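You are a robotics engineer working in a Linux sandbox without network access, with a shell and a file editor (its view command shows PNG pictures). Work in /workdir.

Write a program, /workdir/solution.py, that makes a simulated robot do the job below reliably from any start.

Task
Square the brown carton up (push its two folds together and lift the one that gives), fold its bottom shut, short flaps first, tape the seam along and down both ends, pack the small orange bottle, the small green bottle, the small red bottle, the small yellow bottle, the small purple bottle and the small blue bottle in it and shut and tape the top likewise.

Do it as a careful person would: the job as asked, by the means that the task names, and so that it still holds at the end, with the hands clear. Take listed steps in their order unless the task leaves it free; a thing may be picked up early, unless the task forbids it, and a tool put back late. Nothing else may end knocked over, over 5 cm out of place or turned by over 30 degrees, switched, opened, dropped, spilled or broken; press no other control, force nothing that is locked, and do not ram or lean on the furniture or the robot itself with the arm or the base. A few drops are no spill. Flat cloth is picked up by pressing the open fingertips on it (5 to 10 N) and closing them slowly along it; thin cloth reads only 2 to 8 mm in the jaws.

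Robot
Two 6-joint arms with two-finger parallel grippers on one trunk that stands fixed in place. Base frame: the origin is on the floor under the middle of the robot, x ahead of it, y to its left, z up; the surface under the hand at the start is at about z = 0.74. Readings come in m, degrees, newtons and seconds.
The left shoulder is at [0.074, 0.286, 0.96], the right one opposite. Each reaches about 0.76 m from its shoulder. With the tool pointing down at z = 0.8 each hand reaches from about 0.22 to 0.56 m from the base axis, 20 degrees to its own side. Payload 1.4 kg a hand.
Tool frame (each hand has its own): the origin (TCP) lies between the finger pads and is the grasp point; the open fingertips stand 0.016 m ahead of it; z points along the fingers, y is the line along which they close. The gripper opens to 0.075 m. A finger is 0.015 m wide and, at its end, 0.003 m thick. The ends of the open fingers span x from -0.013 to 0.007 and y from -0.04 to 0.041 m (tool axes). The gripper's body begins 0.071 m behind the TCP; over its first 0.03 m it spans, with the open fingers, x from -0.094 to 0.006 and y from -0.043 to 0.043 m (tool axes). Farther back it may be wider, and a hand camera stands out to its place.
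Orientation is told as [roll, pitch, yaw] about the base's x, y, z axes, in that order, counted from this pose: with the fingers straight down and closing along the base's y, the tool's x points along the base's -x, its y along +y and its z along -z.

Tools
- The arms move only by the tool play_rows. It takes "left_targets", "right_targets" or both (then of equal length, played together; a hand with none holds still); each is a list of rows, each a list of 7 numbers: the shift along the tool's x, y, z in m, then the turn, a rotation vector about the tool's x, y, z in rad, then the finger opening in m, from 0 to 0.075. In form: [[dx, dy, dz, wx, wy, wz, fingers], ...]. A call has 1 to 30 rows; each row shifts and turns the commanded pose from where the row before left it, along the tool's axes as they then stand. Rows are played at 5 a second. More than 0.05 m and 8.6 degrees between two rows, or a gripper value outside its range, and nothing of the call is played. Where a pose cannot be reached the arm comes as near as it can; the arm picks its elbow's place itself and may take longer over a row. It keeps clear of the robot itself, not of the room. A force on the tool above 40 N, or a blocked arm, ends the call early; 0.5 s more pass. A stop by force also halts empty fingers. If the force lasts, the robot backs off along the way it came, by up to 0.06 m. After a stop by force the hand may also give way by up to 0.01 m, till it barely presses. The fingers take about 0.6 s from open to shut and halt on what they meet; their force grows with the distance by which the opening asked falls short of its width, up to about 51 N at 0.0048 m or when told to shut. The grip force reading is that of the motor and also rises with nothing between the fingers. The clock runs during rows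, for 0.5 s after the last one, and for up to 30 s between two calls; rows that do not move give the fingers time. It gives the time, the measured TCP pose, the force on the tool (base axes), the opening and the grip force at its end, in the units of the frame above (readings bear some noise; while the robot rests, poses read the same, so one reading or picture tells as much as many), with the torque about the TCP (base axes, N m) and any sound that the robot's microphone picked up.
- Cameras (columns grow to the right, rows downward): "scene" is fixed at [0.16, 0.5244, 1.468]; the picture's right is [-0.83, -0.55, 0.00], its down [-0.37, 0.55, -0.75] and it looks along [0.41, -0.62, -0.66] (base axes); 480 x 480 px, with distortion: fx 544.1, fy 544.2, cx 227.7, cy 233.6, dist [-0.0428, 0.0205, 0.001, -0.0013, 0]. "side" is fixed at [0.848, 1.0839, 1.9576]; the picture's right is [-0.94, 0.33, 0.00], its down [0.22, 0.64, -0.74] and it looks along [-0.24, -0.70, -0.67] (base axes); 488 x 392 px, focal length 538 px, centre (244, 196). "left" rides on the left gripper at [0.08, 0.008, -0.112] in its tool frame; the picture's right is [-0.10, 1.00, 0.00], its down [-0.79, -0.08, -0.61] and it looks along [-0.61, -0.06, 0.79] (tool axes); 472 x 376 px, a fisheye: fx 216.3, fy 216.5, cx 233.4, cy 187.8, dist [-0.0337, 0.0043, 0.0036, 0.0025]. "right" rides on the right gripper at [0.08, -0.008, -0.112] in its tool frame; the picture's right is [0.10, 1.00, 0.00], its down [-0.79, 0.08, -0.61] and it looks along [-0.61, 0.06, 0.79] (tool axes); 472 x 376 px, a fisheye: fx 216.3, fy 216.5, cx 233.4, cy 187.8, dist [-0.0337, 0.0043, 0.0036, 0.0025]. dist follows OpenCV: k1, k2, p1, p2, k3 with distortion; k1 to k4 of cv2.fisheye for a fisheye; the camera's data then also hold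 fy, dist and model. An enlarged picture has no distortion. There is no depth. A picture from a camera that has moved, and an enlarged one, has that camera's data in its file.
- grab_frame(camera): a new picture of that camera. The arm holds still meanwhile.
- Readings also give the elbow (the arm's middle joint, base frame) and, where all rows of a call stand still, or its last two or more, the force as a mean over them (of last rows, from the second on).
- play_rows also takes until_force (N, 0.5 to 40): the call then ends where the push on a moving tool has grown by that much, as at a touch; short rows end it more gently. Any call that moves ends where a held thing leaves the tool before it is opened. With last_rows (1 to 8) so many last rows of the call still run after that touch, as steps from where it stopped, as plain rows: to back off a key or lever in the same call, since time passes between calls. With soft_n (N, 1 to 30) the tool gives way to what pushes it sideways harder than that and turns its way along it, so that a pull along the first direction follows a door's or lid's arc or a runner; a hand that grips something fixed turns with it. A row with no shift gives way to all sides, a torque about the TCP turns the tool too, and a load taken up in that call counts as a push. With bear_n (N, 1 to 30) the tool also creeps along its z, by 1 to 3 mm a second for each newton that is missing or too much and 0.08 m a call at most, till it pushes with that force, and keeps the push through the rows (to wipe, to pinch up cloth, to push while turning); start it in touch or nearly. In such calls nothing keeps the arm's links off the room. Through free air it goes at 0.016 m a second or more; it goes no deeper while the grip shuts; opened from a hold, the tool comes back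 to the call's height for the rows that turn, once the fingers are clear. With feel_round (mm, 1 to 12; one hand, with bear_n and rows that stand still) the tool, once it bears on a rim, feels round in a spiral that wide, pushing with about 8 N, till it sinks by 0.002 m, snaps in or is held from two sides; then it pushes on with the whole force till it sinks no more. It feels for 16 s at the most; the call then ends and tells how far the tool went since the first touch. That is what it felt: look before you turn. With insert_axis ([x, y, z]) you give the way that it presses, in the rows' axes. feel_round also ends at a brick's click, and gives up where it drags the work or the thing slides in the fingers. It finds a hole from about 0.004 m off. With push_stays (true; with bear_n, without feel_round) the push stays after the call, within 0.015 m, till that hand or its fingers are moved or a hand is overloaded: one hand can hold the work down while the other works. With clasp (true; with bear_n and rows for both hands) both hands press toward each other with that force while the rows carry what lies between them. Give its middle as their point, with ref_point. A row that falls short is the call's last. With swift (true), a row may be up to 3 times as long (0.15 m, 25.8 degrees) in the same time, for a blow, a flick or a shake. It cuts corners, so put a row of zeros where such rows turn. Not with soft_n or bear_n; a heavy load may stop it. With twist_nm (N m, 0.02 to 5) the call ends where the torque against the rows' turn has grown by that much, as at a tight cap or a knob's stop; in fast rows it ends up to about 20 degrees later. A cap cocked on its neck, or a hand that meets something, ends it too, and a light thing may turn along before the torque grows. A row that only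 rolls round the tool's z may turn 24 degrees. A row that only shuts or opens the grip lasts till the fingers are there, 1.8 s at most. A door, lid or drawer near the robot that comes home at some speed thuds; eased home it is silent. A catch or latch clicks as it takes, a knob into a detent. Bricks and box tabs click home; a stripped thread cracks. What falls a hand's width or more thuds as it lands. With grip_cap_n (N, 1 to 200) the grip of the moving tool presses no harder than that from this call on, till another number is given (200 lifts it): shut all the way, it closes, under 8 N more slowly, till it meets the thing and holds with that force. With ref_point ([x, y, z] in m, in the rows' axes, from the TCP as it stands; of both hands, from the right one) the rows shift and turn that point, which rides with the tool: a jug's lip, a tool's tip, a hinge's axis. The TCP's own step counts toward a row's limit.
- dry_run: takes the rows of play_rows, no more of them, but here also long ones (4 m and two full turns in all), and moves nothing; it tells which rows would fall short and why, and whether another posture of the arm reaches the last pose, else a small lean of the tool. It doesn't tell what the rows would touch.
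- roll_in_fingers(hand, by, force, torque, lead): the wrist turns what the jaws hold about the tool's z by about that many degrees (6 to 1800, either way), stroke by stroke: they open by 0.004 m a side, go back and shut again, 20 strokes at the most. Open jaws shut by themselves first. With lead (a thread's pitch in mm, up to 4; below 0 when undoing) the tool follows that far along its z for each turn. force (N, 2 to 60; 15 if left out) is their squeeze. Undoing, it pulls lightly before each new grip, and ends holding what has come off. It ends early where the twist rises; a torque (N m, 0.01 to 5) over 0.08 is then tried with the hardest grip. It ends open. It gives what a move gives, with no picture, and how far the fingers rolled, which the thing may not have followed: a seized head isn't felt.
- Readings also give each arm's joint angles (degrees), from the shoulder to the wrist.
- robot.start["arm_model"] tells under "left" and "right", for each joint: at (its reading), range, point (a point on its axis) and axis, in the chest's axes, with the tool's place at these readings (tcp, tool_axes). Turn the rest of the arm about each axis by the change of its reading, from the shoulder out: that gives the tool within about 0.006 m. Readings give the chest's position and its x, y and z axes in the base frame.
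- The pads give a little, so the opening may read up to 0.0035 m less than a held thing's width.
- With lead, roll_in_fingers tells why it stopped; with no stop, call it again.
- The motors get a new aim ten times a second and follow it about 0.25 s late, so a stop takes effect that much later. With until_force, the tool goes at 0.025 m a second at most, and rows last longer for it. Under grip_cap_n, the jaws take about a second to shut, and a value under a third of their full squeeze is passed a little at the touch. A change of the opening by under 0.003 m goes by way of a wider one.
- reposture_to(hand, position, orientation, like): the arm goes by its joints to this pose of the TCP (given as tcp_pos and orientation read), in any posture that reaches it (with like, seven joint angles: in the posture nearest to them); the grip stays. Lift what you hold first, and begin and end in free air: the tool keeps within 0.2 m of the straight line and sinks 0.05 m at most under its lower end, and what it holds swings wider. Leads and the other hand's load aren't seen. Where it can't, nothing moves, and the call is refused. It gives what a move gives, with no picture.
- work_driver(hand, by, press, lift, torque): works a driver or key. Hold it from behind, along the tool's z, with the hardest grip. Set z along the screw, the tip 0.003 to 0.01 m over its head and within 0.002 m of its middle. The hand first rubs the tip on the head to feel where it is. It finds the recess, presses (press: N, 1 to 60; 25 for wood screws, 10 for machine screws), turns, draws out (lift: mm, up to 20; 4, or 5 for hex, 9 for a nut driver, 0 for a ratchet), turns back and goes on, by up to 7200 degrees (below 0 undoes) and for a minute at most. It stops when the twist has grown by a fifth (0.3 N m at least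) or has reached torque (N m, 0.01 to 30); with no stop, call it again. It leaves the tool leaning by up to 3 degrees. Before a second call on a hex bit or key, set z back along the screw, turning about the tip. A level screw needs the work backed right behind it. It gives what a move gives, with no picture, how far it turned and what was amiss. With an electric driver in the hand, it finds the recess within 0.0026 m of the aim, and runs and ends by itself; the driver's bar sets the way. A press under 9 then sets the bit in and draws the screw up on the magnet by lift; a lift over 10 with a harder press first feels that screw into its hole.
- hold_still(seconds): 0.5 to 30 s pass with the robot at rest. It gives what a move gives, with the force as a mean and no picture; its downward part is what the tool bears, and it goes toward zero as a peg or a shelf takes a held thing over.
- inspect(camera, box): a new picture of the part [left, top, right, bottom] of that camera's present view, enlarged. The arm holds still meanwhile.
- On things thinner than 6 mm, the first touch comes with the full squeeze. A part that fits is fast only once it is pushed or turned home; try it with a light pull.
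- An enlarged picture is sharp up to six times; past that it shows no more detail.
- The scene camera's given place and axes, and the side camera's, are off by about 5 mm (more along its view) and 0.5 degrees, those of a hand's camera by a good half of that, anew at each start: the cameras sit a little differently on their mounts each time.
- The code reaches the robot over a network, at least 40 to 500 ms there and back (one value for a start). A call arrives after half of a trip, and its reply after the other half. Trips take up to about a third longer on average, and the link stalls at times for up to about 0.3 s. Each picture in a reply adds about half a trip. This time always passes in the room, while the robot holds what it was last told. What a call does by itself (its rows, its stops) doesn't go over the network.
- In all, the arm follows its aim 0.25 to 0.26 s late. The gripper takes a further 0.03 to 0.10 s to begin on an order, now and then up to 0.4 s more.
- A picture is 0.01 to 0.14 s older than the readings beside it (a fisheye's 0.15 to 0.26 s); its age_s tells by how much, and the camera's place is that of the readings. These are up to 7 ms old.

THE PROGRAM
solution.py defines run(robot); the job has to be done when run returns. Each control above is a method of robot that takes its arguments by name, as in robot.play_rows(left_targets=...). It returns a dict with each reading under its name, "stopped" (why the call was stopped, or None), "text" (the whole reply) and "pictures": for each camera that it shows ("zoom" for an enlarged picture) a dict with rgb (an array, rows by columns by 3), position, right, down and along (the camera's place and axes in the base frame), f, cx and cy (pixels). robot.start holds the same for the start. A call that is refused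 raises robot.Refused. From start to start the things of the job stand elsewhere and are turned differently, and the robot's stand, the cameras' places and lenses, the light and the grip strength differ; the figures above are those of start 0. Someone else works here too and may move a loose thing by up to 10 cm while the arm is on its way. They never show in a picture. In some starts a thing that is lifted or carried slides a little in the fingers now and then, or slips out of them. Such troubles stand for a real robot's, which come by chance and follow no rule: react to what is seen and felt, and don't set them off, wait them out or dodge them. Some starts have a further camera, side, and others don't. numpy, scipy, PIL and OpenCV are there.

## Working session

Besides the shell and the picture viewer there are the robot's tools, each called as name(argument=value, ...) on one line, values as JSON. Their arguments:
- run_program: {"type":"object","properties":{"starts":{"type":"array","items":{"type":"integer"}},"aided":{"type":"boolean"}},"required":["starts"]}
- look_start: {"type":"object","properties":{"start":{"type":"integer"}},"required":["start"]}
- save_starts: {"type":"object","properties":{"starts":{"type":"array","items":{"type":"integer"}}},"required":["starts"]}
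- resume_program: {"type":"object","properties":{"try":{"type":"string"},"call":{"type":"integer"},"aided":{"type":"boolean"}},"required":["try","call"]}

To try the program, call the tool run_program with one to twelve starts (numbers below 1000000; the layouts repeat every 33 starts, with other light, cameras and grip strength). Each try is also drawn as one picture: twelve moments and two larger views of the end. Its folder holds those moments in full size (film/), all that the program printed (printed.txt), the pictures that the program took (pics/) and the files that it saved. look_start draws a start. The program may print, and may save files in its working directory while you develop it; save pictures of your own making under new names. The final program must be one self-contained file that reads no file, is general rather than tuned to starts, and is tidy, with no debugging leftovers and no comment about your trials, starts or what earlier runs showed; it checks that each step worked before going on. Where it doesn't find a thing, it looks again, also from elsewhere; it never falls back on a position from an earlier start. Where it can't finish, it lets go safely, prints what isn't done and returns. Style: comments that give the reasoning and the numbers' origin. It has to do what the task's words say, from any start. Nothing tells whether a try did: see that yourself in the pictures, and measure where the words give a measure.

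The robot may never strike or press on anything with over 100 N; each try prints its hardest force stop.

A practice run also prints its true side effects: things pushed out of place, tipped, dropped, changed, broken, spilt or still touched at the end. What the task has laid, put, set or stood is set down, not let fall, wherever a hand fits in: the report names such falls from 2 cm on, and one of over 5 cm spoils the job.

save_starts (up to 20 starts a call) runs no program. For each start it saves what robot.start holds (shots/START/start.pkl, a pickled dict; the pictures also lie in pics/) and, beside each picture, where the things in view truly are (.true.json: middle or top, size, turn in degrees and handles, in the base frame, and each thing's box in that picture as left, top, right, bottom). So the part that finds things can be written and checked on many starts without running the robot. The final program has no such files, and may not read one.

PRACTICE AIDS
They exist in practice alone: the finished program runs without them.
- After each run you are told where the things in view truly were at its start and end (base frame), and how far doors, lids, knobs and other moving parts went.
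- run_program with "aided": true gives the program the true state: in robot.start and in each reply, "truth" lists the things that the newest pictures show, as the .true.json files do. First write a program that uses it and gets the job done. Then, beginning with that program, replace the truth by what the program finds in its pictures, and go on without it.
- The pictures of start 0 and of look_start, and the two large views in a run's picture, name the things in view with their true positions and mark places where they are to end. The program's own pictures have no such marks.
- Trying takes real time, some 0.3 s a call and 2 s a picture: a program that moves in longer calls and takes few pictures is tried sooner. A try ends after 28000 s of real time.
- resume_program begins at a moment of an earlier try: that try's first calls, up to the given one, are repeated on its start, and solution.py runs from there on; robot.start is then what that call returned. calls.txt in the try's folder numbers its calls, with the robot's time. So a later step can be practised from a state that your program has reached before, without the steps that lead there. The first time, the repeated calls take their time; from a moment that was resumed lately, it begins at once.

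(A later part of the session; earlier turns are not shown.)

```bash
cd /workdir; cp -r src src_066
```

```text
(no output)
```

run_program(starts=[2023,3003,3008,2062,2065,2066,2069,2074,2075,2078,2048,2053], aided=true)

```text
start 2023: the program ran to its end; ended at 1404 s after 804 calls; force stops 0; side effects: none; picture: runs/066_start2023/film.png
truly, at the start (base frame, m): small orange bottle middle [0.378, -0.214, 0.793], turned 158.0 degrees; brown carton inside top [0.492, 0.063, 0.798], turned -130.0 degrees; small green bottle middle [0.381, -0.367, 0.793], turned 158.0 degrees; small red bottle middle [0.292, -0.386, 0.793], turned 53.0 degrees; small yellow bottle middle [0.564, -0.264, 0.793], turned 179.0 degrees; small purple bottle middle [0.453, -0.334, 0.793], turned -114.0 degrees; small blue bottle middle [0.578, -0.334, 0.793], turned -149.0 degrees; brown carton back bottom flap middle [0.396, 0.0, 0.749], turned to 0.0 degrees (shut 90.0, open 0.0); brown carton back wall middle [0.466, -0.058, 0.749], turned to 178.0 degrees (shut 90.0, open 0.0); brown carton front bottom flap middle [0.466, 0.084, 0.742], turned to 0.0 degrees (shut 90.0, open 0.0); brown carton left bottom flap middle [0.485, 0.101, 0.748], turned to 0.0 degrees (shut 90.0, open 0.0); brown carton back top flap middle [0.536, -0.116, 0.749], turned to 0.0 degrees (shut 90.0, open 0.0); brown carton left wall middle [0.552, 0.046, 0.748], turned to 2.0 degrees (shut 90.0, open 0.0); brown carton front top flap middle [0.606, -0.031, 0.742], turned to 0.0 degrees (shut 90.0, open 0.0); blue tape gun middle [0.479, 0.251, 0.769], turned 4.0 degrees; brown carton left top flap middle [0.619, -0.01, 0.748], turned to 0.0 degrees (shut 90.0, open 0.0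)
truly, at the end (base frame, m): brown carton middle [0.378, 0.074, 0.804], turned 26.0 degrees; small orange bottle middle [0.433, 0.074, 0.801], turned -109.0 degrees; brown carton inside top [0.402, 0.023, 0.748], turned 26.0 degrees; small green bottle middle [0.452, 0.032, 0.801], turned -76.0 degrees; small red bottle middle [0.34, 0.022, 0.801], turned -114.0 degrees; small yellow bottle middle [0.369, -0.028, 0.801], turned -151.0 degrees; small purple bottle middle [0.383, 0.051, 0.797], turned 9.0 degrees; small blue bottle middle [0.411, 0.001, 0.797], turned -28.0 degrees; folded blue t-shirt middle [0.395, 0.515, 0.771], turned -179.0 degrees; folded white t-shirt middle [0.401, 0.51, 0.75], turned 179.0 degrees; brown carton left top flap middle [0.354, -0.001, 0.863], turned to 89.9 degrees (shut 90.0, open 0.0); brown carton left wall middle [0.328, -0.013, 0.804], turned to 90.7 degrees (shut 90.0, open 0.0); brown carton back top flap middle [0.413, -0.003, 0.867], turned to 90.4 degrees (shut 90.0, open 0.0); brown carton back wall middle [0.426, -0.029, 0.804], turned to 89.3 degrees (shut 90.0, open 0.0)
truly, parts that move: brown carton back bottom flap turns from 90 (shut) to 0 (open) degrees: 0 at the start, -120 to 90.4 on the way, 90 at the end; brown carton back wall turns from 90 (shut) to 0 (open) degrees: 178 at the start, 45 to 178 on the way, 89.3 at the end; brown carton front bottom flap turns from 90 (shut) to 0 (open) degrees: 0 at the start, -2.4 to 90.4 on the way, 90 at the end; brown carton left bottom flap turns from 90 (shut) to 0 (open) degrees: 0 at the start, 0 to 98.9 on the way, 89.6 at the end; brown carton back top flap turns from 90 (shut) to 0 (open) degrees: 0 at the start, -1.5 to 90.4 on the way, 90.4 at the end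; brown carton left wall turns from 90 (shut) to 0 (open) degrees: 2 at the start, 2 to 135 on the way, 90.7 at the end; brown carton front top flap turns from 90 (shut) to 0 (open) degrees: 0 at the start, -1.5 to 90.5 on the way, 90.2 at the end; brown carton left top flap turns from 90 (shut) to 0 (open) degrees: 0 at the start, -0.1 to 98.9 on the way, 89.9 at the end

start 3003: the program ran to its end; ended at 1745 s after 948 calls; force stops 0; side effects: none; picture: runs/066_start3003/film.png
truly, at the start (base frame, m): brown carton middle [0.419, 0.122, 0.742], turned -71.0 degrees; small orange bottle middle [0.522, -0.324, 0.793], turned -30.0 degrees; brown carton inside top [0.365, 0.103, 0.798], turned -71.0 degrees; small green bottle middle [0.388, -0.162, 0.793], turned 78.0 degrees; small red bottle middle [0.478, -0.145, 0.793], turned 131.0 degrees; small yellow bottle middle [0.643, -0.293, 0.793], turned 147.0 degrees; small purple bottle middle [0.565, -0.209, 0.793], turned 109.0 degrees; small blue bottle middle [0.374, -0.272, 0.793], turned -164.0 degrees; brown carton back bottom flap middle [0.369, -0.012, 0.749], turned to 0.0 degrees (shut 90.0, open 0.0); brown carton front bottom flap middle [0.333, 0.092, 0.742], turned to 0.0 degrees (shut 90.0, open 0.0); brown carton left bottom flap middle [0.328, 0.117, 0.748], turned to 0.0 degrees (shut 90.0, open 0.0); brown carton back wall middle [0.455, 0.018, 0.749], turned to 178.0 degrees (shut 90.0, open 0.0); brown carton left wall middle [0.41, 0.146, 0.748], turned to 2.0 degrees (shut 90.0, open 0.0); brown carton left top flap middle [0.492, 0.174, 0.748], turned to 0.0 degrees (shut 90.0, open 0.0); brown carton back top flap middle [0.54, 0.048, 0.749], turned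 to 0.0 degrees (shut 90.0, open 0.0); brown carton front top flap middle [0.504, 0.152, 0.742], turned to 0.0 degrees (shut 90.0, open 0.0)
truly, at the end (base frame, m): brown carton middle [0.389, 0.066, 0.804], turned 23.0 degrees; small orange bottle middle [0.45, 0.065, 0.801], turned 85.0 degrees; brown carton inside top [0.412, 0.014, 0.748], turned 23.0 degrees; small green bottle middle [0.467, 0.027, 0.801], turned 173.0 degrees; small red bottle middle [0.35, 0.018, 0.801], turned -126.0 degrees; small yellow bottle middle [0.379, -0.03, 0.801], turned 176.0 degrees; small purple bottle middle [0.395, 0.039, 0.797], turned -145.0 degrees; small blue bottle middle [0.423, -0.01, 0.797], turned -56.0 degrees; folded blue t-shirt middle [0.445, 0.615, 0.771], turned -179.0 degrees; folded white t-shirt middle [0.451, 0.61, 0.75], turned 179.0 degrees; brown carton left top flap middle [0.363, -0.007, 0.863], turned to 89.8 degrees (shut 90.0, open 0.0); brown carton left wall middle [0.337, -0.019, 0.804], turned to 89.7 degrees (shut 90.0, open 0.0); brown carton back top flap middle [0.423, -0.012, 0.867], turned to 90.3 degrees (shut 90.0, open 0.0); brown carton back wall middle [0.435, -0.038, 0.804], turned to 90.3 degrees (shut 90.0, open 0.0)
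truly, parts that move: brown carton back bottom flap turns from 90 (shut) to 0 (open) degrees: 0 at the start, -119.4 to 90.4 on the way, 90 at the end; brown carton front bottom flap turns from 90 (shut) to 0 (open) degrees: 0 at the start, -2.6 to 90.4 on the way, 90 at the end; brown carton left bottom flap turns from 90 (shut) to 0 (open) degrees: 0 at the start, -0.4 to 97.9 on the way, 89.6 at the end; brown carton back wall turns from 90 (shut) to 0 (open) degrees: 178 at the start, 45 to 178 on the way, 90.3 at the end; brown carton left wall turns from 90 (shut) to 0 (open) degrees: 2 at the start, 2 to 135 on the way, 89.7 at the end; brown carton left top flap turns from 90 (shut) to 0 (open) degrees: 0 at the start, 0 to 98.3 on the way, 89.8 at the end; brown carton back top flap turns from 90 (shut) to 0 (open) degrees: 0 at the start, -29.4 to 90.4 on the way, 90.3 at the end; brown carton front top flap turns from 90 (shut) to 0 (open) degrees: 0 at the start, -29.3 to 90.4 on the way, 90.3 at the end

start 3008: the program ran to its end; ended at 1410 s after 946 calls; force stops 0; side effects: tape gun on the floor; picture: runs/066_start3008/film.png
truly, at the start (base frame, m): brown carton middle [0.481, 0.116, 0.742], turned -89.0 degrees; small orange bottle middle [0.412, -0.312, 0.793], turned -34.0 degrees; brown carton inside top [0.425, 0.115, 0.798], turned -89.0 degrees; small green bottle middle [0.491, -0.244, 0.793], turned -158.0 degrees; small red bottle middle [0.644, -0.321, 0.793], turned 69.0 degrees; small yellow bottle middle [0.715, -0.163, 0.793], turned 74.0 degrees; small purple bottle middle [0.632, -0.158, 0.793], turned 142.0 degrees; small blue bottle middle [0.678, 0.016, 0.793], turned -94.0 degrees; folded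 blue t-shirt middle [0.495, 0.615, 0.771], turned -179.0 degrees; blue tape gun middle [0.537, 0.359, 0.769], turned 13.0 degrees; folded white t-shirt middle [0.501, 0.61, 0.75], turned 179.0 degrees; brown carton left bottom flap middle [0.394, 0.139, 0.748], turned to 0.0 degrees (shut 90.0, open 0.0); brown carton front bottom flap middle [0.39, 0.114, 0.742], turned to 0.0 degrees (shut 90.0, open 0.0); brown carton left wall middle [0.481, 0.141, 0.748], turned to 2.0 degrees (shut 90.0, open 0.0)
truly, at the end (base frame, m): brown carton middle [0.377, 0.036, 0.858], turned -140.0 degrees; small orange bottle middle [0.412, -0.312, 0.793], turned -34.0 degrees; brown carton inside top [0.414, -0.007, 0.915], turned -140.0 degrees; small green bottle middle [0.491, -0.244, 0.793], turned -158.0 degrees; small red bottle middle [0.53, -0.284, 0.761], turned 86.0 degrees; small yellow bottle middle [0.487, -0.344, 0.793], turned 105.0 degrees; small purple bottle middle [0.569, -0.225, 0.793], turned 130.0 degrees; small blue bottle middle [0.39, -0.244, 0.793], turned 69.0 degrees; brown carton right wall middle [0.351, -0.061, 0.858], turned to 89.6 degrees (shut 90.0, open 0.0); brown carton right bottom flap middle [0.373, -0.042, 0.919], turned to 85.5 degrees (shut 90.0, open 0.0); brown carton back bottom flap middle [0.439, -0.038, 0.943], turned to 37.9 degrees (shut 90.0, open 0.0); brown carton back wall middle [0.45, -0.051, 0.858], turned to 90.4 degrees (shut 90.0, open 0.0); brown carton right top flap middle [0.352, -0.06, 0.772], turned to 0.6 degrees (shut 90.0, open 0.0); brown carton front bottom flap middle [0.391, 0.02, 0.94], turned to 49.1 degrees (shut 90.0, open 0.0); folded blue t-shirt middle [0.495, 0.615, 0.771], turned -179.0 degrees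; brown carton back top flap middle [0.45, -0.051, 0.768], turned to 0.5 degrees (shut 90.0, open 0.0)
truly, parts that move: brown carton left bottom flap turns from 90 (shut) to 0 (open) degrees: 0 at the start, -0.6 to 98.8 on the way, 85.9 at the end; brown carton front bottom flap turns from 90 (shut) to 0 (open) degrees: 0 at the start, -3.9 to 90.4 on the way, 49.1 at the end; brown carton left wall turns from 90 (shut) to 0 (open) degrees: 2 at the start, 2 to 135 on the way, 89.6 at the end; brown carton right wall turns from 90 (shut) to 0 (open) degrees: 2 at the start, 2 to 135 on the way, 89.6 at the end; brown carton back bottom flap turns from 90 (shut) to 0 (open) degrees: 0 at the start, -120.8 to 90.4 on the way, 37.9 at the end; brown carton back wall turns from 90 (shut) to 0 (open) degrees: 178 at the start, 45 to 178 on the way, 90.4 at the end; brown carton back top flap turns from 90 (shut) to 0 (open) degrees: 0 at the start, -0.6 to 1.5 on the way, 0.5 at the end; brown carton front top flap turns from 90 (shut) to 0 (open) degrees: 0 at the start, -0.3 to 1.3 on the way, 1.3 at the end

start 2062: the program ran to its end; ended at 1268 s after 799 calls; force stops 0; side effects: none; picture: runs/066_start2062/film.png
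truly, at the start (base frame, m): brown carton middle [0.422, -0.027, 0.742], turned -123.0 degrees; small orange bottle middle [0.551, -0.389, 0.793], turned -177.0 degrees; brown carton inside top [0.374, 0.003, 0.798], turned -123.0 degrees; small green bottle middle [0.293, -0.275, 0.793], turned 11.0 degrees; small red bottle middle [0.45, -0.335, 0.793], turned -41.0 degrees; small yellow bottle middle [0.353, -0.345, 0.793], turned 110.0 degrees; small purple bottle middle [0.351, -0.475, 0.793], turned -109.0 degrees; small blue bottle middle [0.369, -0.257, 0.793], turned -44.0 degrees; blue tape gun middle [0.459, 0.237, 0.769], turned 7.0 degrees; folded blue t-shirt middle [0.395, 0.515, 0.771], turned -179.0 degrees; brown carton back top flap middle [0.438, -0.169, 0.749], turned to 0.0 degrees (shut 90.0, open 0.0); brown carton right wall middle [0.348, -0.141, 0.744], turned to 2.0 degrees (shut 90.0, open 0.0); folded white t-shirt middle [0.401, 0.51, 0.75], turned 179.0 degrees; brown carton back wall middle [0.362, -0.12, 0.749], turned to 178.0 degrees (shut 90.0, open 0.0); brown carton left bottom flap middle [0.363, 0.041, 0.748], turned to 0.0 degrees (shut 90.0, open 0.0); brown carton right bottom flap middle [0.275, -0.093, 0.744], turned to -0.0 degrees (shut 90.0, open 0.0)
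truly, at the end (base frame, m): brown carton middle [0.388, 0.069, 0.804], turned 25.0 degrees; small orange bottle middle [0.441, 0.068, 0.801], turned -63.0 degrees; brown carton inside top [0.412, 0.017, 0.748], turned 25.0 degrees; small green bottle middle [0.463, 0.032, 0.801], turned 44.0 degrees; small red bottle middle [0.348, 0.024, 0.801], turned 93.0 degrees; small yellow bottle middle [0.377, -0.035, 0.801], turned 147.0 degrees; small purple bottle middle [0.395, 0.041, 0.797], turned 81.0 degrees; small blue bottle middle [0.424, -0.003, 0.797], turned 63.0 degrees; folded blue t-shirt middle [0.395, 0.515, 0.771], turned -179.0 degrees; folded white t-shirt middle [0.401, 0.51, 0.75], turned 179.0 degrees; brown carton left top flap middle [0.363, -0.005, 0.863], turned to 89.8 degrees (shut 90.0, open 0.0); brown carton left wall middle [0.337, -0.017, 0.804], turned to 90.1 degrees (shut 90.0, open 0.0); brown carton back top flap middle [0.424, -0.009, 0.867], turned to 90.3 degrees (shut 90.0, open 0.0); brown carton back wall middle [0.435, -0.035, 0.804], turned to 89.9 degrees (shut 90.0, open 0.0)
truly, parts that move: brown carton back top flap turns from 90 (shut) to 0 (open) degrees: 0 at the start, -1.5 to 90.4 on the way, 90.3 at the end; brown carton right wall turns from 90 (shut) to 0 (open) degrees: 2 at the start, 2 to 135 on the way, 90.1 at the end; brown carton back wall turns from 90 (shut) to 0 (open) degrees: 178 at the start, 45 to 178 on the way, 89.9 at the end; brown carton left bottom flap turns from 90 (shut) to 0 (open) degrees: 0 at the start, -0.3 to 97.4 on the way, 89.6 at the end; brown carton right bottom flap turns from 90 (shut) to 0 (open) degrees: -0 at the start, -0 to 97.8 on the way, 89.8 at the end; brown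 carton back bottom flap turns from 90 (shut) to 0 (open) degrees: 0 at the start, -116.7 to 90.4 on the way, 90 at the end; brown carton front top flap turns from 90 (shut) to 0 (open) degrees: 0 at the start, -1.5 to 90.4 on the way, 90.3 at the end; brown carton left wall turns from 90 (shut) to 0 (open) degrees: 2 at the start, 2 to 135 on the way, 90.1 at the end

start 2065: the program ran to its end; ended at 1339 s after 854 calls; force stops 0; side effects: none; picture: runs/066_start2065/film.png
truly, at the start (base frame, m): brown carton middle [0.447, 0.135, 0.742], turned -85.0 degrees; small orange bottle middle [0.331, -0.147, 0.793], turned -22.0 degrees; brown carton inside top [0.391, 0.129, 0.798], turned -85.0 degrees; small green bottle middle [0.441, -0.141, 0.793], turned 24.0 degrees; small red bottle middle [0.509, -0.13, 0.793], turned 82.0 degrees; small yellow bottle middle [0.325, -0.246, 0.793], turned 143.0 degrees; small purple bottle middle [0.576, -0.177, 0.793], turned 88.0 degrees; small blue bottle middle [0.538, -0.236, 0.793], turned -3.0 degrees; brown carton back bottom flap middle [0.366, 0.017, 0.749], turned to 0.0 degrees (shut 90.0, open 0.0); brown carton front bottom flap middle [0.357, 0.126, 0.742], turned to 0.0 degrees (shut 90.0, open 0.0); brown carton left bottom flap middle [0.358, 0.152, 0.748], turned to 0.0 degrees (shut 90.0, open 0.0); brown carton back wall middle [0.457, 0.025, 0.749], turned to 178.0 degrees (shut 90.0, open 0.0); brown carton left wall middle [0.445, 0.16, 0.748], turned to 2.0 degrees (shut 90.0, open 0.0); brown carton back top flap middle [0.547, 0.033, 0.749], turned to 0.0 degrees (shut 90.0, open 0.0); brown carton left top flap middle [0.531, 0.167, 0.748], turned to 0.0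 degrees (shut 90.0, open 0.0); brown carton front top flap middle [0.537, 0.143, 0.742], turned to 0.0 degrees (shut 90.0, open 0.0)
truly, at the end (base frame, m): brown carton middle [0.394, 0.069, 0.804], turned 26.0 degrees; small orange bottle middle [0.456, 0.067, 0.801], turned 59.0 degrees; brown carton inside top [0.42, 0.018, 0.748], turned 26.0 degrees; small green bottle middle [0.478, 0.016, 0.801], turned 143.0 degrees; small red bottle middle [0.36, 0.018, 0.801], turned -155.0 degrees; small purple bottle middle [0.402, 0.043, 0.797], turned 171.0 degrees; small blue bottle middle [0.423, 0.001, 0.797], turned 104.0 degrees; folded blue t-shirt middle [0.395, 0.615, 0.771], turned -179.0 degrees; folded white t-shirt middle [0.401, 0.61, 0.75], turned 179.0 degrees; brown carton left top flap middle [0.372, -0.006, 0.863], turned to 89.9 degrees (shut 90.0, open 0.0); brown carton left wall middle [0.347, -0.018, 0.804], turned to 89.5 degrees (shut 90.0, open 0.0); brown carton back top flap middle [0.433, -0.007, 0.867], turned to 90.3 degrees (shut 90.0, open 0.0); brown carton back wall middle [0.446, -0.033, 0.804], turned to 90.5 degrees (shut 90.0, open 0.0); blue tape gun middle [0.479, 0.352, 0.769], turned -6.0 degrees
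truly, parts that move: brown carton back bottom flap turns from 90 (shut) to 0 (open) degrees: 0 at the start, -109.6 to 90.4 on the way, 90 at the end; brown carton front bottom flap turns from 90 (shut) to 0 (open) degrees: 0 at the start, -3.7 to 90.4 on the way, 90 at the end; brown carton left bottom flap turns from 90 (shut) to 0 (open) degrees: 0 at the start, 0 to 98.6 on the way, 89.6 at the end; brown carton back wall turns from 90 (shut) to 0 (open) degrees: 178 at the start, 45 to 178 on the way, 90.5 at the end; brown carton left wall turns from 90 (shut) to 0 (open) degrees: 2 at the start, 2 to 135 on the way, 89.5 at the end; brown carton back top flap turns from 90 (shut) to 0 (open) degrees: 0 at the start, -2.5 to 90.4 on the way, 90.3 at the end; brown carton left top flap turns from 90 (shut) to 0 (open) degrees: 0 at the start, -1 to 99.3 on the way, 89.9 at the end; brown carton front top flap turns from 90 (shut) to 0 (open) degrees: 0 at the start, -2.9 to 90.4 on the way, 90.3 at the end

start 2066: the program ran to its end; ended at 2062 s after 1315 calls; force stops 0; side effects: none; picture: runs/066_start2066/film.png
truly, at the start (base frame, m): brown carton middle [0.483, 0.171, 0.742], turned -53.0 degrees; small orange bottle middle [0.457, -0.311, 0.793], turned -27.0 degrees; brown carton inside top [0.438, 0.136, 0.798], turned -53.0 degrees; small green bottle middle [0.488, -0.21, 0.793], turned 100.0 degrees; small red bottle middle [0.537, -0.085, 0.793], turned 12.0 degrees; small yellow bottle middle [0.651, -0.164, 0.793], turned 178.0 degrees; small purple bottle middle [0.384, -0.172, 0.793], turned 128.0 degrees; small blue bottle middle [0.669, -0.036, 0.793], turned -130.0 degrees; brown carton left bottom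 flap middle [0.399, 0.138, 0.748], turned to 0.0 degrees (shut 90.0, open 0.0); brown carton front bottom flap middle [0.411, 0.116, 0.742], turned to 0.0 degrees (shut 90.0, open 0.0); brown carton back bottom flap middle [0.478, 0.028, 0.749], turned to 0.0 degrees (shut 90.0, open 0.0); brown carton left wall middle [0.468, 0.191, 0.748], turned to 2.0 degrees (shut 90.0, open 0.0); brown carton back wall middle [0.55, 0.083, 0.749], turned to 178.0 degrees (shut 90.0, open 0.0); brown carton left top flap middle [0.537, 0.243, 0.748], turned to 0.0 degrees (shut 90.0, open 0.0); brown carton front top flap middle [0.556, 0.226, 0.742], turned to 0.0 degrees (shut 90.0, open 0.0); brown carton back top flap middle [0.622, 0.138, 0.749], turned to 0.0 degrees (shut 90.0, open 0.0)
truly, at the end (base frame, m): brown carton middle [0.389, 0.067, 0.858], turned -159.0 degrees; small orange bottle middle [0.457, -0.311, 0.793], turned -27.0 degrees; brown carton inside top [0.409, 0.014, 0.915], turned -159.0 degrees; small green bottle middle [0.493, -0.242, 0.793], turned 96.0 degrees; small red bottle middle [0.566, -0.229, 0.793], turned -3.0 degrees; small yellow bottle middle [0.575, -0.32, 0.793], turned 163.0 degrees; small purple bottle middle [0.369, -0.242, 0.793], turned 118.0 degrees; small blue bottle middle [0.514, -0.381, 0.793], turned -164.0 degrees; blue tape gun middle [0.326, 0.319, 0.769], turned 64.0 degrees; folded blue t-shirt middle [0.445, 0.665, 0.771], turned -179.0 degrees; folded white t-shirt middle [0.451, 0.66, 0.75], turned 179.0 degrees; brown carton right wall middle [0.334, -0.016, 0.858], turned to 90.9 degrees (shut 90.0, open 0.0); brown carton right bottom flap middle [0.36, -0.005, 0.917], turned to 89.6 degrees (shut 90.0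, open 0.0); brown carton back wall middle [0.432, -0.039, 0.858], turned to 89.1 degrees (shut 90.0, open 0.0); brown carton back bottom flap middle [0.422, -0.012, 0.921], turned to 89.9 degrees (shut 90.0, open 0.0); brown carton right top flap middle [0.334, -0.016, 0.772], turned to 0.1 degrees (shut 90.0, open 0.0)
truly, parts that move: brown carton left bottom flap turns from 90 (shut) to 0 (open) degrees: 0 at the start, 0 to 98.8 on the way, 89.6 at the end; brown carton front bottom flap turns from 90 (shut) to 0 (open) degrees: 0 at the start, -1.9 to 90.4 on the way, 89.9 at the end; brown carton back bottom flap turns from 90 (shut) to 0 (open) degrees: 0 at the start, -122.1 to 90.4 on the way, 89.9 at the end; brown carton left wall turns from 90 (shut) to 0 (open) degrees: 2 at the start, 2 to 135 on the way, 90.9 at the end; brown carton back wall turns from 90 (shut) to 0 (open) degrees: 178 at the start, 45 to 178 on the way, 89.1 at the end; brown carton left top flap turns from 90 (shut) to 0 (open) degrees: 0 at the start, 0 to 0 on the way, 0 at the end; brown carton front top flap turns from 90 (shut) to 0 (open) degrees: 0 at the start, -0.4 to 1.6 on the way, 1.6 at the end; brown carton back top flap turns from 90 (shut) to 0 (open) degrees: 0 at the start, -2.6 to 2.4 on the way, 2.1 at the end

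start 2069: the program ran to its end; ended at 1789 s after 1092 calls; force stops 0; side effects: none; picture: runs/066_start2069/film.png
truly, at the start (base frame, m): brown carton middle [0.424, 0.034, 0.742], turned -53.0 degrees; small orange bottle middle [0.363, -0.188, 0.793], turned 73.0 degrees; brown carton inside top [0.379, -0.001, 0.798], turned -53.0 degrees; small green bottle middle [0.564, -0.294, 0.793], turned -107.0 degrees; small red bottle middle [0.446, -0.299, 0.793], turned 27.0 degrees; small yellow bottle middle [0.616, -0.185, 0.793], turned 51.0 degrees; small purple bottle middle [0.36, -0.305, 0.793], turned -89.0 degrees; small blue bottle middle [0.508, -0.191, 0.793], turned -171.0 degrees; brown carton left bottom flap middle [0.339, 0.001, 0.748], turned to 0.0 degrees (shut 90.0, open 0.0); brown carton front bottom flap middle [0.351, -0.022, 0.742], turned to 0.0 degrees (shut 90.0, open 0.0); brown carton left wall middle [0.408, 0.054, 0.748], turned to 2.0 degrees (shut 90.0, open 0.0); brown carton back bottom flap middle [0.418, -0.109, 0.749], turned to 0.0 degrees (shut 90.0, open 0.0); brown carton left top flap middle [0.478, 0.106, 0.748], turned to 0.0 degrees (shut 90.0, open 0.0); brown carton front top flap middle [0.496, 0.089, 0.742], turned to 0.0 degrees (shut 90.0, open 0.0); brown carton back wall middle [0.49, -0.054, 0.749], turned to 178.0 degrees (shut 90.0, open 0.0); brown carton back top flap middle [0.563, 0.001, 0.749], turned to 0.0 degrees (shut 90.0, open 0.0)
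truly, at the end (base frame, m): brown carton middle [0.389, 0.079, 0.858], turned -153.0 degrees; small orange bottle middle [0.378, -0.239, 0.793], turned 64.0 degrees; brown carton inside top [0.415, 0.028, 0.915], turned -153.0 degrees; small green bottle middle [0.564, -0.294, 0.793], turned -107.0 degrees; small red bottle middle [0.446, -0.299, 0.793], turned 27.0 degrees; small yellow bottle middle [0.563, -0.204, 0.793], turned 50.0 degrees; small purple bottle middle [0.36, -0.305, 0.793], turned -89.0 degrees; small blue bottle middle [0.488, -0.233, 0.793], turned -176.0 degrees; blue tape gun middle [0.328, 0.329, 0.769], turned 66.0 degrees; folded blue t-shirt middle [0.445, 0.615, 0.771], turned -179.0 degrees; folded white t-shirt middle [0.451, 0.61, 0.75], turned 179.0 degrees; brown carton right wall middle [0.343, -0.01, 0.858], turned to 90.0 degrees (shut 90.0, open 0.0); brown carton right bottom flap middle [0.368, 0.004, 0.917], turned to 89.6 degrees (shut 90.0, open 0.0); brown carton back wall middle [0.442, -0.022, 0.858], turned to 90.0 degrees (shut 90.0, open 0.0); brown carton back bottom flap middle [0.429, 0.003, 0.921], turned to 89.9 degrees (shut 90.0, open 0.0); brown carton right top flap middle [0.343, -0.009, 0.772], turned to 0.2 degrees (shut 90.0, open 0.0)
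truly, parts that move: brown carton left bottom flap turns from 90 (shut) to 0 (open) degrees: 0 at the start, 0 to 99 on the way, 89.6 at the end; brown carton front bottom flap turns from 90 (shut) to 0 (open) degrees: 0 at the start, -3.6 to 90.4 on the way, 90 at the end; brown carton left wall turns from 90 (shut) to 0 (open) degrees: 2 at the start, 2 to 135 on the way, 90 at the end; brown carton back bottom flap turns from 90 (shut) to 0 (open) degrees: 0 at the start, -114.1 to 90.4 on the way, 89.9 at the end; brown carton left top flap turns from 90 (shut) to 0 (open) degrees: 0 at the start, 0 to 0 on the way, -0 at the end; brown carton front top flap turns from 90 (shut) to 0 (open) degrees: 0 at the start, 0 to 1.6 on the way, 0.9 at the end; brown carton back wall turns from 90 (shut) to 0 (open) degrees: 178 at the start, 45 to 178 on the way, 90 at the end; brown carton back top flap turns from 90 (shut) to 0 (open) degrees: 0 at the start, -1.3 to 1.1 on the way, -0.1 at the end

start 2074: the program ran to its end; ended at 1312 s after 841 calls; force stops 0; side effects: none; picture: runs/066_start2074/film.png
truly, at the start (base frame, m): brown carton middle [0.488, 0.019, 0.742], turned -84.0 degrees; small orange bottle middle [0.544, -0.207, 0.793], turned 27.0 degrees; brown carton inside top [0.431, 0.013, 0.798], turned -84.0 degrees; small green bottle middle [0.431, -0.323, 0.793], turned -149.0 degrees; small red bottle middle [0.681, -0.133, 0.793], turned 50.0 degrees; small yellow bottle middle [0.652, -0.261, 0.793], turned -170.0 degrees; small purple bottle middle [0.513, -0.343, 0.793], turned 136.0 degrees; small blue bottle middle [0.365, -0.227, 0.793], turned -38.0 degrees; brown carton left bottom flap middle [0.399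, 0.035, 0.748], turned to 0.0 degrees (shut 90.0, open 0.0); brown carton front bottom flap middle [0.397, 0.009, 0.742], turned to 0.0 degrees (shut 90.0, open 0.0); brown carton back bottom flap middle [0.409, -0.1, 0.749], turned to 0.0 degrees (shut 90.0, open 0.0); brown carton left wall middle [0.485, 0.044, 0.748], turned to 2.0 degrees (shut 90.0, open 0.0); brown carton back wall middle [0.499, -0.091, 0.749], turned to 178.0 degrees (shut 90.0, open 0.0); brown carton left top flap middle [0.572, 0.052, 0.748], turned to 0.0 degrees (shut 90.0, open 0.0); brown carton front top flap middle [0.578, 0.028, 0.742], turned to 0.0 degrees (shut 90.0, open 0.0); brown carton back top flap middle [0.589, -0.082, 0.749], turned to 0.0 degrees (shut 90.0, open 0.0)
truly, at the end (base frame, m): brown carton middle [0.391, 0.082, 0.804], turned 26.0 degrees; small orange bottle middle [0.448, 0.084, 0.801], turned 152.0 degrees; brown carton inside top [0.416, 0.031, 0.748], turned 26.0 degrees; small green bottle middle [0.468, 0.047, 0.801], turned -28.0 degrees; small red bottle middle [0.358, 0.036, 0.801], turned -177.0 degrees; small yellow bottle middle [0.383, -0.02, 0.801], turned -120.0 degrees; small purple bottle middle [0.4, 0.06, 0.797], turned -101.0 degrees; small blue bottle middle [0.43, 0.006, 0.797], turned 64.0 degrees; folded blue t-shirt middle [0.445, 0.565, 0.771], turned -179.0 degrees; brown carton left top flap middle [0.367, 0.007, 0.863], turned to 89.9 degrees (shut 90.0, open 0.0); brown carton left wall middle [0.341, -0.005, 0.804], turned to 90.7 degrees (shut 90.0, open 0.0); brown carton back top flap middle [0.427, 0.004, 0.867], turned to 90.3 degrees (shut 90.0, open 0.0); folded white t-shirt middle [0.451, 0.56, 0.75], turned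 179.0 degrees; brown carton back wall middle [0.439, -0.021, 0.804], turned to 89.3 degrees (shut 90.0, open 0.0)
truly, parts that move: brown carton left bottom flap turns from 90 (shut) to 0 (open) degrees: 0 at the start, -0.8 to 97 on the way, 89.6 at the end; brown carton front bottom flap turns from 90 (shut) to 0 (open) degrees: 0 at the start, -1.6 to 90.4 on the way, 90 at the end; brown carton back bottom flap turns from 90 (shut) to 0 (open) degrees: 0 at the start, -118.2 to 90.5 on the way, 90 at the end; brown carton left wall turns from 90 (shut) to 0 (open) degrees: 2 at the start, 2 to 135 on the way, 90.7 at the end; brown carton back wall turns from 90 (shut) to 0 (open) degrees: 178 at the start, 45 to 178 on the way, 89.3 at the end; brown carton left top flap turns from 90 (shut) to 0 (open) degrees: 0 at the start, 0 to 98.5 on the way, 89.9 at the end; brown carton front top flap turns from 90 (shut) to 0 (open) degrees: 0 at the start, -2.4 to 90.4 on the way, 90.3 at the end; brown carton back top flap turns from 90 (shut) to 0 (open) degrees: 0 at the start, -1 to 90.4 on the way, 90.3 at the end

start 2075: the program ran to its end; ended at 1896 s after 1056 calls; force stops 0; side effects: none; picture: runs/066_start2075/film.png
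truly, at the start (base frame, m): brown carton middle [0.514, 0.057, 0.742], turned -109.0 degrees; small orange bottle middle [0.589, -0.198, 0.793], turned 102.0 degrees; brown carton inside top [0.461, 0.075, 0.798], turned -109.0 degrees; small green bottle middle [0.354, -0.183, 0.793], turned -33.0 degrees; small red bottle middle [0.368, -0.269, 0.793], turned 98.0 degrees; small yellow bottle middle [0.653, -0.045, 0.793], turned 144.0 degrees; small purple bottle middle [0.441, -0.162, 0.793], turned -23.0 degrees; small blue bottle middle [0.509, -0.344, 0.793], turned -28.0 degrees; brown carton back bottom flap middle [0.392, -0.017, 0.749], turned to 0.0 degrees (shut 90.0, open 0.0); brown carton front bottom flap middle [0.429, 0.087, 0.742], turned to 0.0 degrees (shut 90.0, open 0.0); brown carton left bottom flap middle [0.441, 0.109, 0.748], turned to 0.0 degrees (shut 90.0, open 0.0); brown carton back wall middle [0.478, -0.047, 0.749], turned to 178.0 degrees (shut 90.0, open 0.0); brown carton left wall middle [0.523, 0.08, 0.748], turned to 2.0 degrees (shut 90.0, open 0.0); brown carton back top flap middle [0.563, -0.077, 0.749], turned to 0.0 degrees (shut 90.0, open 0.0); brown carton left top flap middle [0.605, 0.051, 0.748], turned to 0.0 degrees (shut 90.0, open 0.0); brown carton front top flap middle [0.6, 0.026, 0.742], turned to 0.0 degrees (shut 90.0, open 0.0)
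truly, at the end (base frame, m): brown carton middle [0.396, 0.082, 0.804], turned 17.0 degrees; small orange bottle middle [0.455, 0.076, 0.801], turned 161.0 degrees; brown carton inside top [0.412, 0.027, 0.748], turned 17.0 degrees; small green bottle middle [0.469, 0.036, 0.801], turned -97.0 degrees; small red bottle middle [0.358, 0.041, 0.801], turned -147.0 degrees; small yellow bottle middle [0.371, -0.008, 0.801], turned -105.0 degrees; small purple bottle middle [0.404, 0.054, 0.797], turned 81.0 degrees; small blue bottle middle [0.426, 0.013, 0.797], turned 72.0 degrees; folded blue t-shirt middle [0.445, 0.615, 0.771], turned -179.0 degrees; folded white t-shirt middle [0.451, 0.61, 0.75], turned 179.0 degrees; brown carton left top flap middle [0.363, 0.014, 0.863], turned to 89.8 degrees (shut 90.0, open 0.0); brown carton back top flap middle [0.426, 0.002, 0.867], turned to 90.2 degrees (shut 90.0, open 0.0); brown carton back wall middle [0.434, -0.025, 0.804], turned to 93.5 degrees (shut 90.0, open 0.0); brown carton left wall middle [0.337, 0.005, 0.804], turned to 86.5 degrees (shut 90.0, open 0.0)
truly, parts that move: brown carton back bottom flap turns from 90 (shut) to 0 (open) degrees: 0 at the start, -120 to 90.4 on the way, 90 at the end; brown carton front bottom flap turns from 90 (shut) to 0 (open) degrees: 0 at the start, -4.1 to 90.4 on the way, 90 at the end; brown carton left bottom flap turns from 90 (shut) to 0 (open) degrees: 0 at the start, 0 to 98.4 on the way, 89.6 at the end; brown carton back wall turns from 90 (shut) to 0 (open) degrees: 178 at the start, 45 to 178 on the way, 93.5 at the end; brown carton left wall turns from 90 (shut) to 0 (open) degrees: 2 at the start, 2 to 135 on the way, 86.5 at the end; brown carton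 back top flap turns from 90 (shut) to 0 (open) degrees: 0 at the start, -0.9 to 90.4 on the way, 90.2 at the end; brown carton left top flap turns from 90 (shut) to 0 (open) degrees: 0 at the start, -2.4 to 98.6 on the way, 89.8 at the end; brown carton front top flap turns from 90 (shut) to 0 (open) degrees: 0 at the start, -4.2 to 90.4 on the way, 90.2 at the end

start 2078: the program ran to its end; ended at 1446 s after 854 calls; force stops 0; side effects: none; picture: runs/066_start2078/film.png
truly, at the start (base frame, m): brown carton middle [0.353, 0.202, 0.742], turned -70.0 degrees; small orange bottle middle [0.533, -0.104, 0.793], turned -1.0 degrees; brown carton inside top [0.3, 0.183, 0.798], turned -70.0 degrees; small green bottle middle [0.455, -0.211, 0.793], turned -54.0 degrees; small red bottle middle [0.573, 0.055, 0.793], turned -20.0 degrees; small yellow bottle middle [0.394, -0.128, 0.793], turned 12.0 degrees; small purple bottle middle [0.475, -0.303, 0.793], turned -6.0 degrees; small blue bottle middle [0.304, -0.122, 0.793], turned -25.0 degrees; brown carton back bottom flap middle [0.305, 0.068, 0.749], turned to 0.0 degrees (shut 90.0, open 0.0); brown carton front bottom flap middle [0.268, 0.171, 0.742], turned to 0.0 degrees (shut 90.0, open 0.0); brown carton left bottom flap middle [0.263, 0.196, 0.748], turned to 0.0 degrees (shut 90.0, open 0.0); brown carton back wall middle [0.39, 0.098, 0.749], turned to 178.0 degrees (shut 90.0, open 0.0); brown carton left wall middle [0.345, 0.225, 0.748], turned to 2.0 degrees (shut 90.0, open 0.0); brown carton back top flap middle [0.476, 0.129, 0.749], turned to 0.0 degrees (shut 90.0, open 0.0); brown carton front top flap middle [0.439, 0.232, 0.742], turned to 0.0 degrees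 (shut 90.0, open 0.0); brown carton left top flap middle [0.427, 0.254, 0.748], turned to 0.0 degrees (shut 90.0, open 0.0)
truly, at the end (base frame, m): brown carton middle [0.395, 0.079, 0.804], turned 28.0 degrees; small orange bottle middle [0.456, 0.075, 0.801], turned 79.0 degrees; brown carton inside top [0.422, 0.029, 0.748], turned 28.0 degrees; small green bottle middle [0.476, 0.037, 0.801], turned 48.0 degrees; small red bottle middle [0.359, 0.031, 0.801], turned 72.0 degrees; small yellow bottle middle [0.391, -0.023, 0.801], turned 19.0 degrees; small purple bottle middle [0.401, 0.053, 0.797], turned 114.0 degrees; small blue bottle middle [0.433, 0.004, 0.797], turned 12.0 degrees; folded blue t-shirt middle [0.395, 0.665, 0.771], turned -179.0 degrees; folded white t-shirt middle [0.401, 0.66, 0.75], turned 179.0 degrees; brown carton left top flap middle [0.374, 0.003, 0.863], turned to 89.9 degrees (shut 90.0, open 0.0); brown carton left wall middle [0.349, -0.011, 0.804], turned to 90.2 degrees (shut 90.0, open 0.0); blue tape gun middle [0.457, 0.395, 0.769], turned 8.0 degrees; brown carton back top flap middle [0.435, 0.003, 0.867], turned to 90.3 degrees (shut 90.0, open 0.0); brown carton back wall middle [0.448, -0.022, 0.804], turned to 89.8 degrees (shut 90.0, open 0.0)
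truly, parts that move: brown carton back bottom flap turns from 90 (shut) to 0 (open) degrees: 0 at the start, -120.2 to 90.4 on the way, 90 at the end; brown carton front bottom flap turns from 90 (shut) to 0 (open) degrees: 0 at the start, -1.7 to 90.4 on the way, 90 at the end; brown carton left bottom flap turns from 90 (shut) to 0 (open) degrees: 0 at the start, -0.5 to 98.9 on the way, 89.6 at the end; brown carton back wall turns from 90 (shut) to 0 (open) degrees: 178 at the start, 45 to 178 on the way, 89.8 at the end; brown carton left wall turns from 90 (shut) to 0 (open) degrees: 2 at the start, 2 to 135 on the way, 90.2 at the end; brown carton back top flap turns from 90 (shut) to 0 (open) degrees: 0 at the start, -1.2 to 90.4 on the way, 90.3 at the end; brown carton front top flap turns from 90 (shut) to 0 (open) degrees: 0 at the start, -1.4 to 90.4 on the way, 90.2 at the end; brown carton left top flap turns from 90 (shut) to 0 (open) degrees: 0 at the start, 0 to 98.4 on the way, 89.9 at the end

start 2048: the program ran to its end; ended at 1393 s after 866 calls; force stops 0; side effects: none; picture: runs/066_start2048/film.png
truly, at the start (base frame, m): brown carton middle [0.439, 0.024, 0.742], turned -16.0 degrees; small orange bottle middle [0.37, -0.221, 0.793], turned -96.0 degrees; brown carton inside top [0.424, -0.03, 0.798], turned -16.0 degrees; small green bottle middle [0.451, -0.28, 0.793], turned 164.0 degrees; small red bottle middle [0.532, -0.175, 0.793], turned -165.0 degrees; small yellow bottle middle [0.561, -0.367, 0.793], turned 27.0 degrees; small purple bottle middle [0.321, -0.143, 0.793], turned 124.0 degrees; small blue bottle middle [0.359, -0.426, 0.793], turned -112.0 degrees; brown carton left bottom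 flap middle [0.391, -0.053, 0.748], turned to 0.0 degrees (shut 90.0, open 0.0); brown carton left wall middle [0.415, 0.031, 0.748], turned to 2.0 degrees (shut 90.0, open 0.0); brown carton front bottom flap middle [0.414, -0.063, 0.742], turned to 0.0 degrees (shut 90.0, open 0.0); brown carton left top flap middle [0.44, 0.114, 0.748], turned to 0.0 degrees (shut 90.0, open 0.0); brown carton front top flap middle [0.465, 0.111, 0.742], turned to 0.0 degrees (shut 90.0, open 0.0); brown carton back bottom flap middle [0.52, -0.094, 0.749], turned to 0.0 degrees (shut 90.0, open 0.0); brown carton back wall middle [0.545, -0.007, 0.749], turned to 178.0 degrees (shut 90.0, open 0.0); brown carton back top flap middle [0.57, 0.081, 0.749], turned to 0.0 degrees (shut 90.0, open 0.0)
truly, at the end (base frame, m): brown carton middle [0.399, 0.077, 0.804], turned 24.0 degrees; small orange bottle middle [0.451, 0.073, 0.801], turned -3.0 degrees; brown carton inside top [0.422, 0.025, 0.748], turned 24.0 degrees; small green bottle middle [0.475, 0.038, 0.801], turned -75.0 degrees; small red bottle middle [0.362, 0.031, 0.801], turned -54.0 degrees; small yellow bottle middle [0.385, -0.023, 0.801], turned 58.0 degrees; small purple bottle middle [0.405, 0.052, 0.797], turned 163.0 degrees; folded blue t-shirt middle [0.395, 0.565, 0.771], turned -179.0 degrees; folded white t-shirt middle [0.401, 0.56, 0.75], turned 179.0 degrees; brown carton left top flap middle [0.374, 0.003, 0.863], turned to 89.8 degrees (shut 90.0, open 0.0); brown carton left wall middle [0.348, -0.008, 0.804], turned to 89.7 degrees (shut 90.0, open 0.0); brown carton back top flap middle [0.435, -0.001, 0.867], turned to 90.2 degrees (shut 90.0, open 0.0); brown carton back wall middle [0.446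, -0.027, 0.804], turned to 90.3 degrees (shut 90.0, open 0.0)
truly, parts that move: brown carton left bottom flap turns from 90 (shut) to 0 (open) degrees: 0 at the start, 0 to 97.4 on the way, 89.6 at the end; brown carton left wall turns from 90 (shut) to 0 (open) degrees: 2 at the start, 2 to 135 on the way, 89.7 at the end; brown carton front bottom flap turns from 90 (shut) to 0 (open) degrees: 0 at the start, -3.2 to 90.4 on the way, 90 at the end; brown carton left top flap turns from 90 (shut) to 0 (open) degrees: 0 at the start, 0 to 98.7 on the way, 89.8 at the end; brown carton front top flap turns from 90 (shut) to 0 (open) degrees: 0 at the start, -1.9 to 90.4 on the way, 90.2 at the end; brown carton back bottom flap turns from 90 (shut) to 0 (open) degrees: 0 at the start, -118.4 to 90.4 on the way, 90 at the end; brown carton back wall turns from 90 (shut) to 0 (open) degrees: 178 at the start, 45 to 178 on the way, 90.3 at the end; brown carton back top flap turns from 90 (shut) to 0 (open) degrees: 0 at the start, -1.5 to 90.4 on the way, 90.2 at the end

start 2053: the program ran to its end; ended at 1460 s after 892 calls; force stops 0; side effects: none; picture: runs/066_start2053/film.png
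truly, at the start (base frame, m): brown carton middle [0.516, 0.222, 0.742], turned -89.0 degrees; small orange bottle middle [0.537, -0.028, 0.793], turned -47.0 degrees; brown carton inside top [0.46, 0.221, 0.798], turned -89.0 degrees; small green bottle middle [0.524, -0.229, 0.793], turned -102.0 degrees; small red bottle middle [0.485, -0.144, 0.793], turned -139.0 degrees; small yellow bottle middle [0.625, -0.043, 0.793], turned 105.0 degrees; small purple bottle middle [0.587, -0.113, 0.793], turned 99.0 degrees; small blue bottle middle [0.728, -0.116, 0.793], turned 96.0 degrees; brown carton back bottom flap middle [0.428, 0.11, 0.749], turned to 0.0 degrees (shut 90.0, open 0.0); brown carton front bottom flap middle [0.425, 0.22, 0.742], turned to 0.0 degrees (shut 90.0, open 0.0); brown carton left bottom flap middle [0.429, 0.245, 0.748], turned to 0.0 degrees (shut 90.0, open 0.0); brown carton back wall middle [0.519, 0.112, 0.749], turned to 178.0 degrees (shut 90.0, open 0.0); brown carton left wall middle [0.516, 0.247, 0.748], turned to 2.0 degrees (shut 90.0, open 0.0); brown carton back top flap middle [0.61, 0.114, 0.749], turned to 0.0 degrees (shut 90.0, open 0.0); brown carton left top flap middle [0.602, 0.249, 0.748], turned to 0.0 degrees (shut 90.0, open 0.0); brown carton front top flap middle [0.607, 0.224, 0.742], turned to 0.0 degrees (shut 90.0, open 0.0)
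truly, at the end (base frame, m): brown carton middle [0.441, 0.046, 0.804], turned 20.0 degrees; small orange bottle middle [0.497, 0.042, 0.801], turned 35.0 degrees; brown carton inside top [0.461, -0.007, 0.748], turned 20.0 degrees; small green bottle middle [0.514, 0.0, 0.801], turned -6.0 degrees; small red bottle middle [0.404, -0.002, 0.801], turned -146.0 degrees; small yellow bottle middle [0.427, -0.051, 0.801], turned 108.0 degrees; small purple bottle middle [0.447, 0.023, 0.797], turned -148.0 degrees; small blue bottle middle [0.469, -0.03, 0.797], turned -167.0 degrees; brown carton left top flap middle [0.413, -0.024, 0.863], turned to 90.0 degrees (shut 90.0, open 0.0); brown carton left wall middle [0.387, -0.035, 0.804], turned to 87.3 degrees (shut 90.0, open 0.0); brown carton back top flap middle [0.476, -0.032, 0.867], turned to 90.4 degrees (shut 90.0, open 0.0); brown carton back wall middle [0.485, -0.058, 0.804], turned to 92.7 degrees (shut 90.0, open 0.0); brown carton front top flap middle [0.451, 0.02, 0.867], turned to 90.3 degrees (shut 90.0, open 0.0); brown carton left bottom flap middle [0.413, -0.024, 0.745], turned to 89.6 degrees (shut 90.0, open 0.0)
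truly, parts that move: brown carton back bottom flap turns from 90 (shut) to 0 (open) degrees: 0 at the start, -110.5 to 90.4 on the way, 90 at the end; brown carton front bottom flap turns from 90 (shut) to 0 (open) degrees: 0 at the start, -3.4 to 90.4 on the way, 90 at the end; brown carton left bottom flap turns from 90 (shut) to 0 (open) degrees: 0 at the start, 0 to 99.6 on the way, 89.6 at the end; brown carton back wall turns from 90 (shut) to 0 (open) degrees: 178 at the start, 45 to 178 on the way, 92.7 at the end; brown carton left wall turns from 90 (shut) to 0 (open) degrees: 2 at the start, 2 to 135 on the way, 87.3 at the end; brown carton back top flap turns from 90 (shut) to 0 (open) degrees: 0 at the start, -1.8 to 90.4 on the way, 90.4 at the end; brown carton left top flap turns from 90 (shut) to 0 (open) degrees: 0 at the start, 0 to 96 on the way, 90 at the end; brown carton front top flap turns from 90 (shut) to 0 (open) degrees: 0 at the start, -2.3 to 90.5 on the way, 90.3 at the end
```

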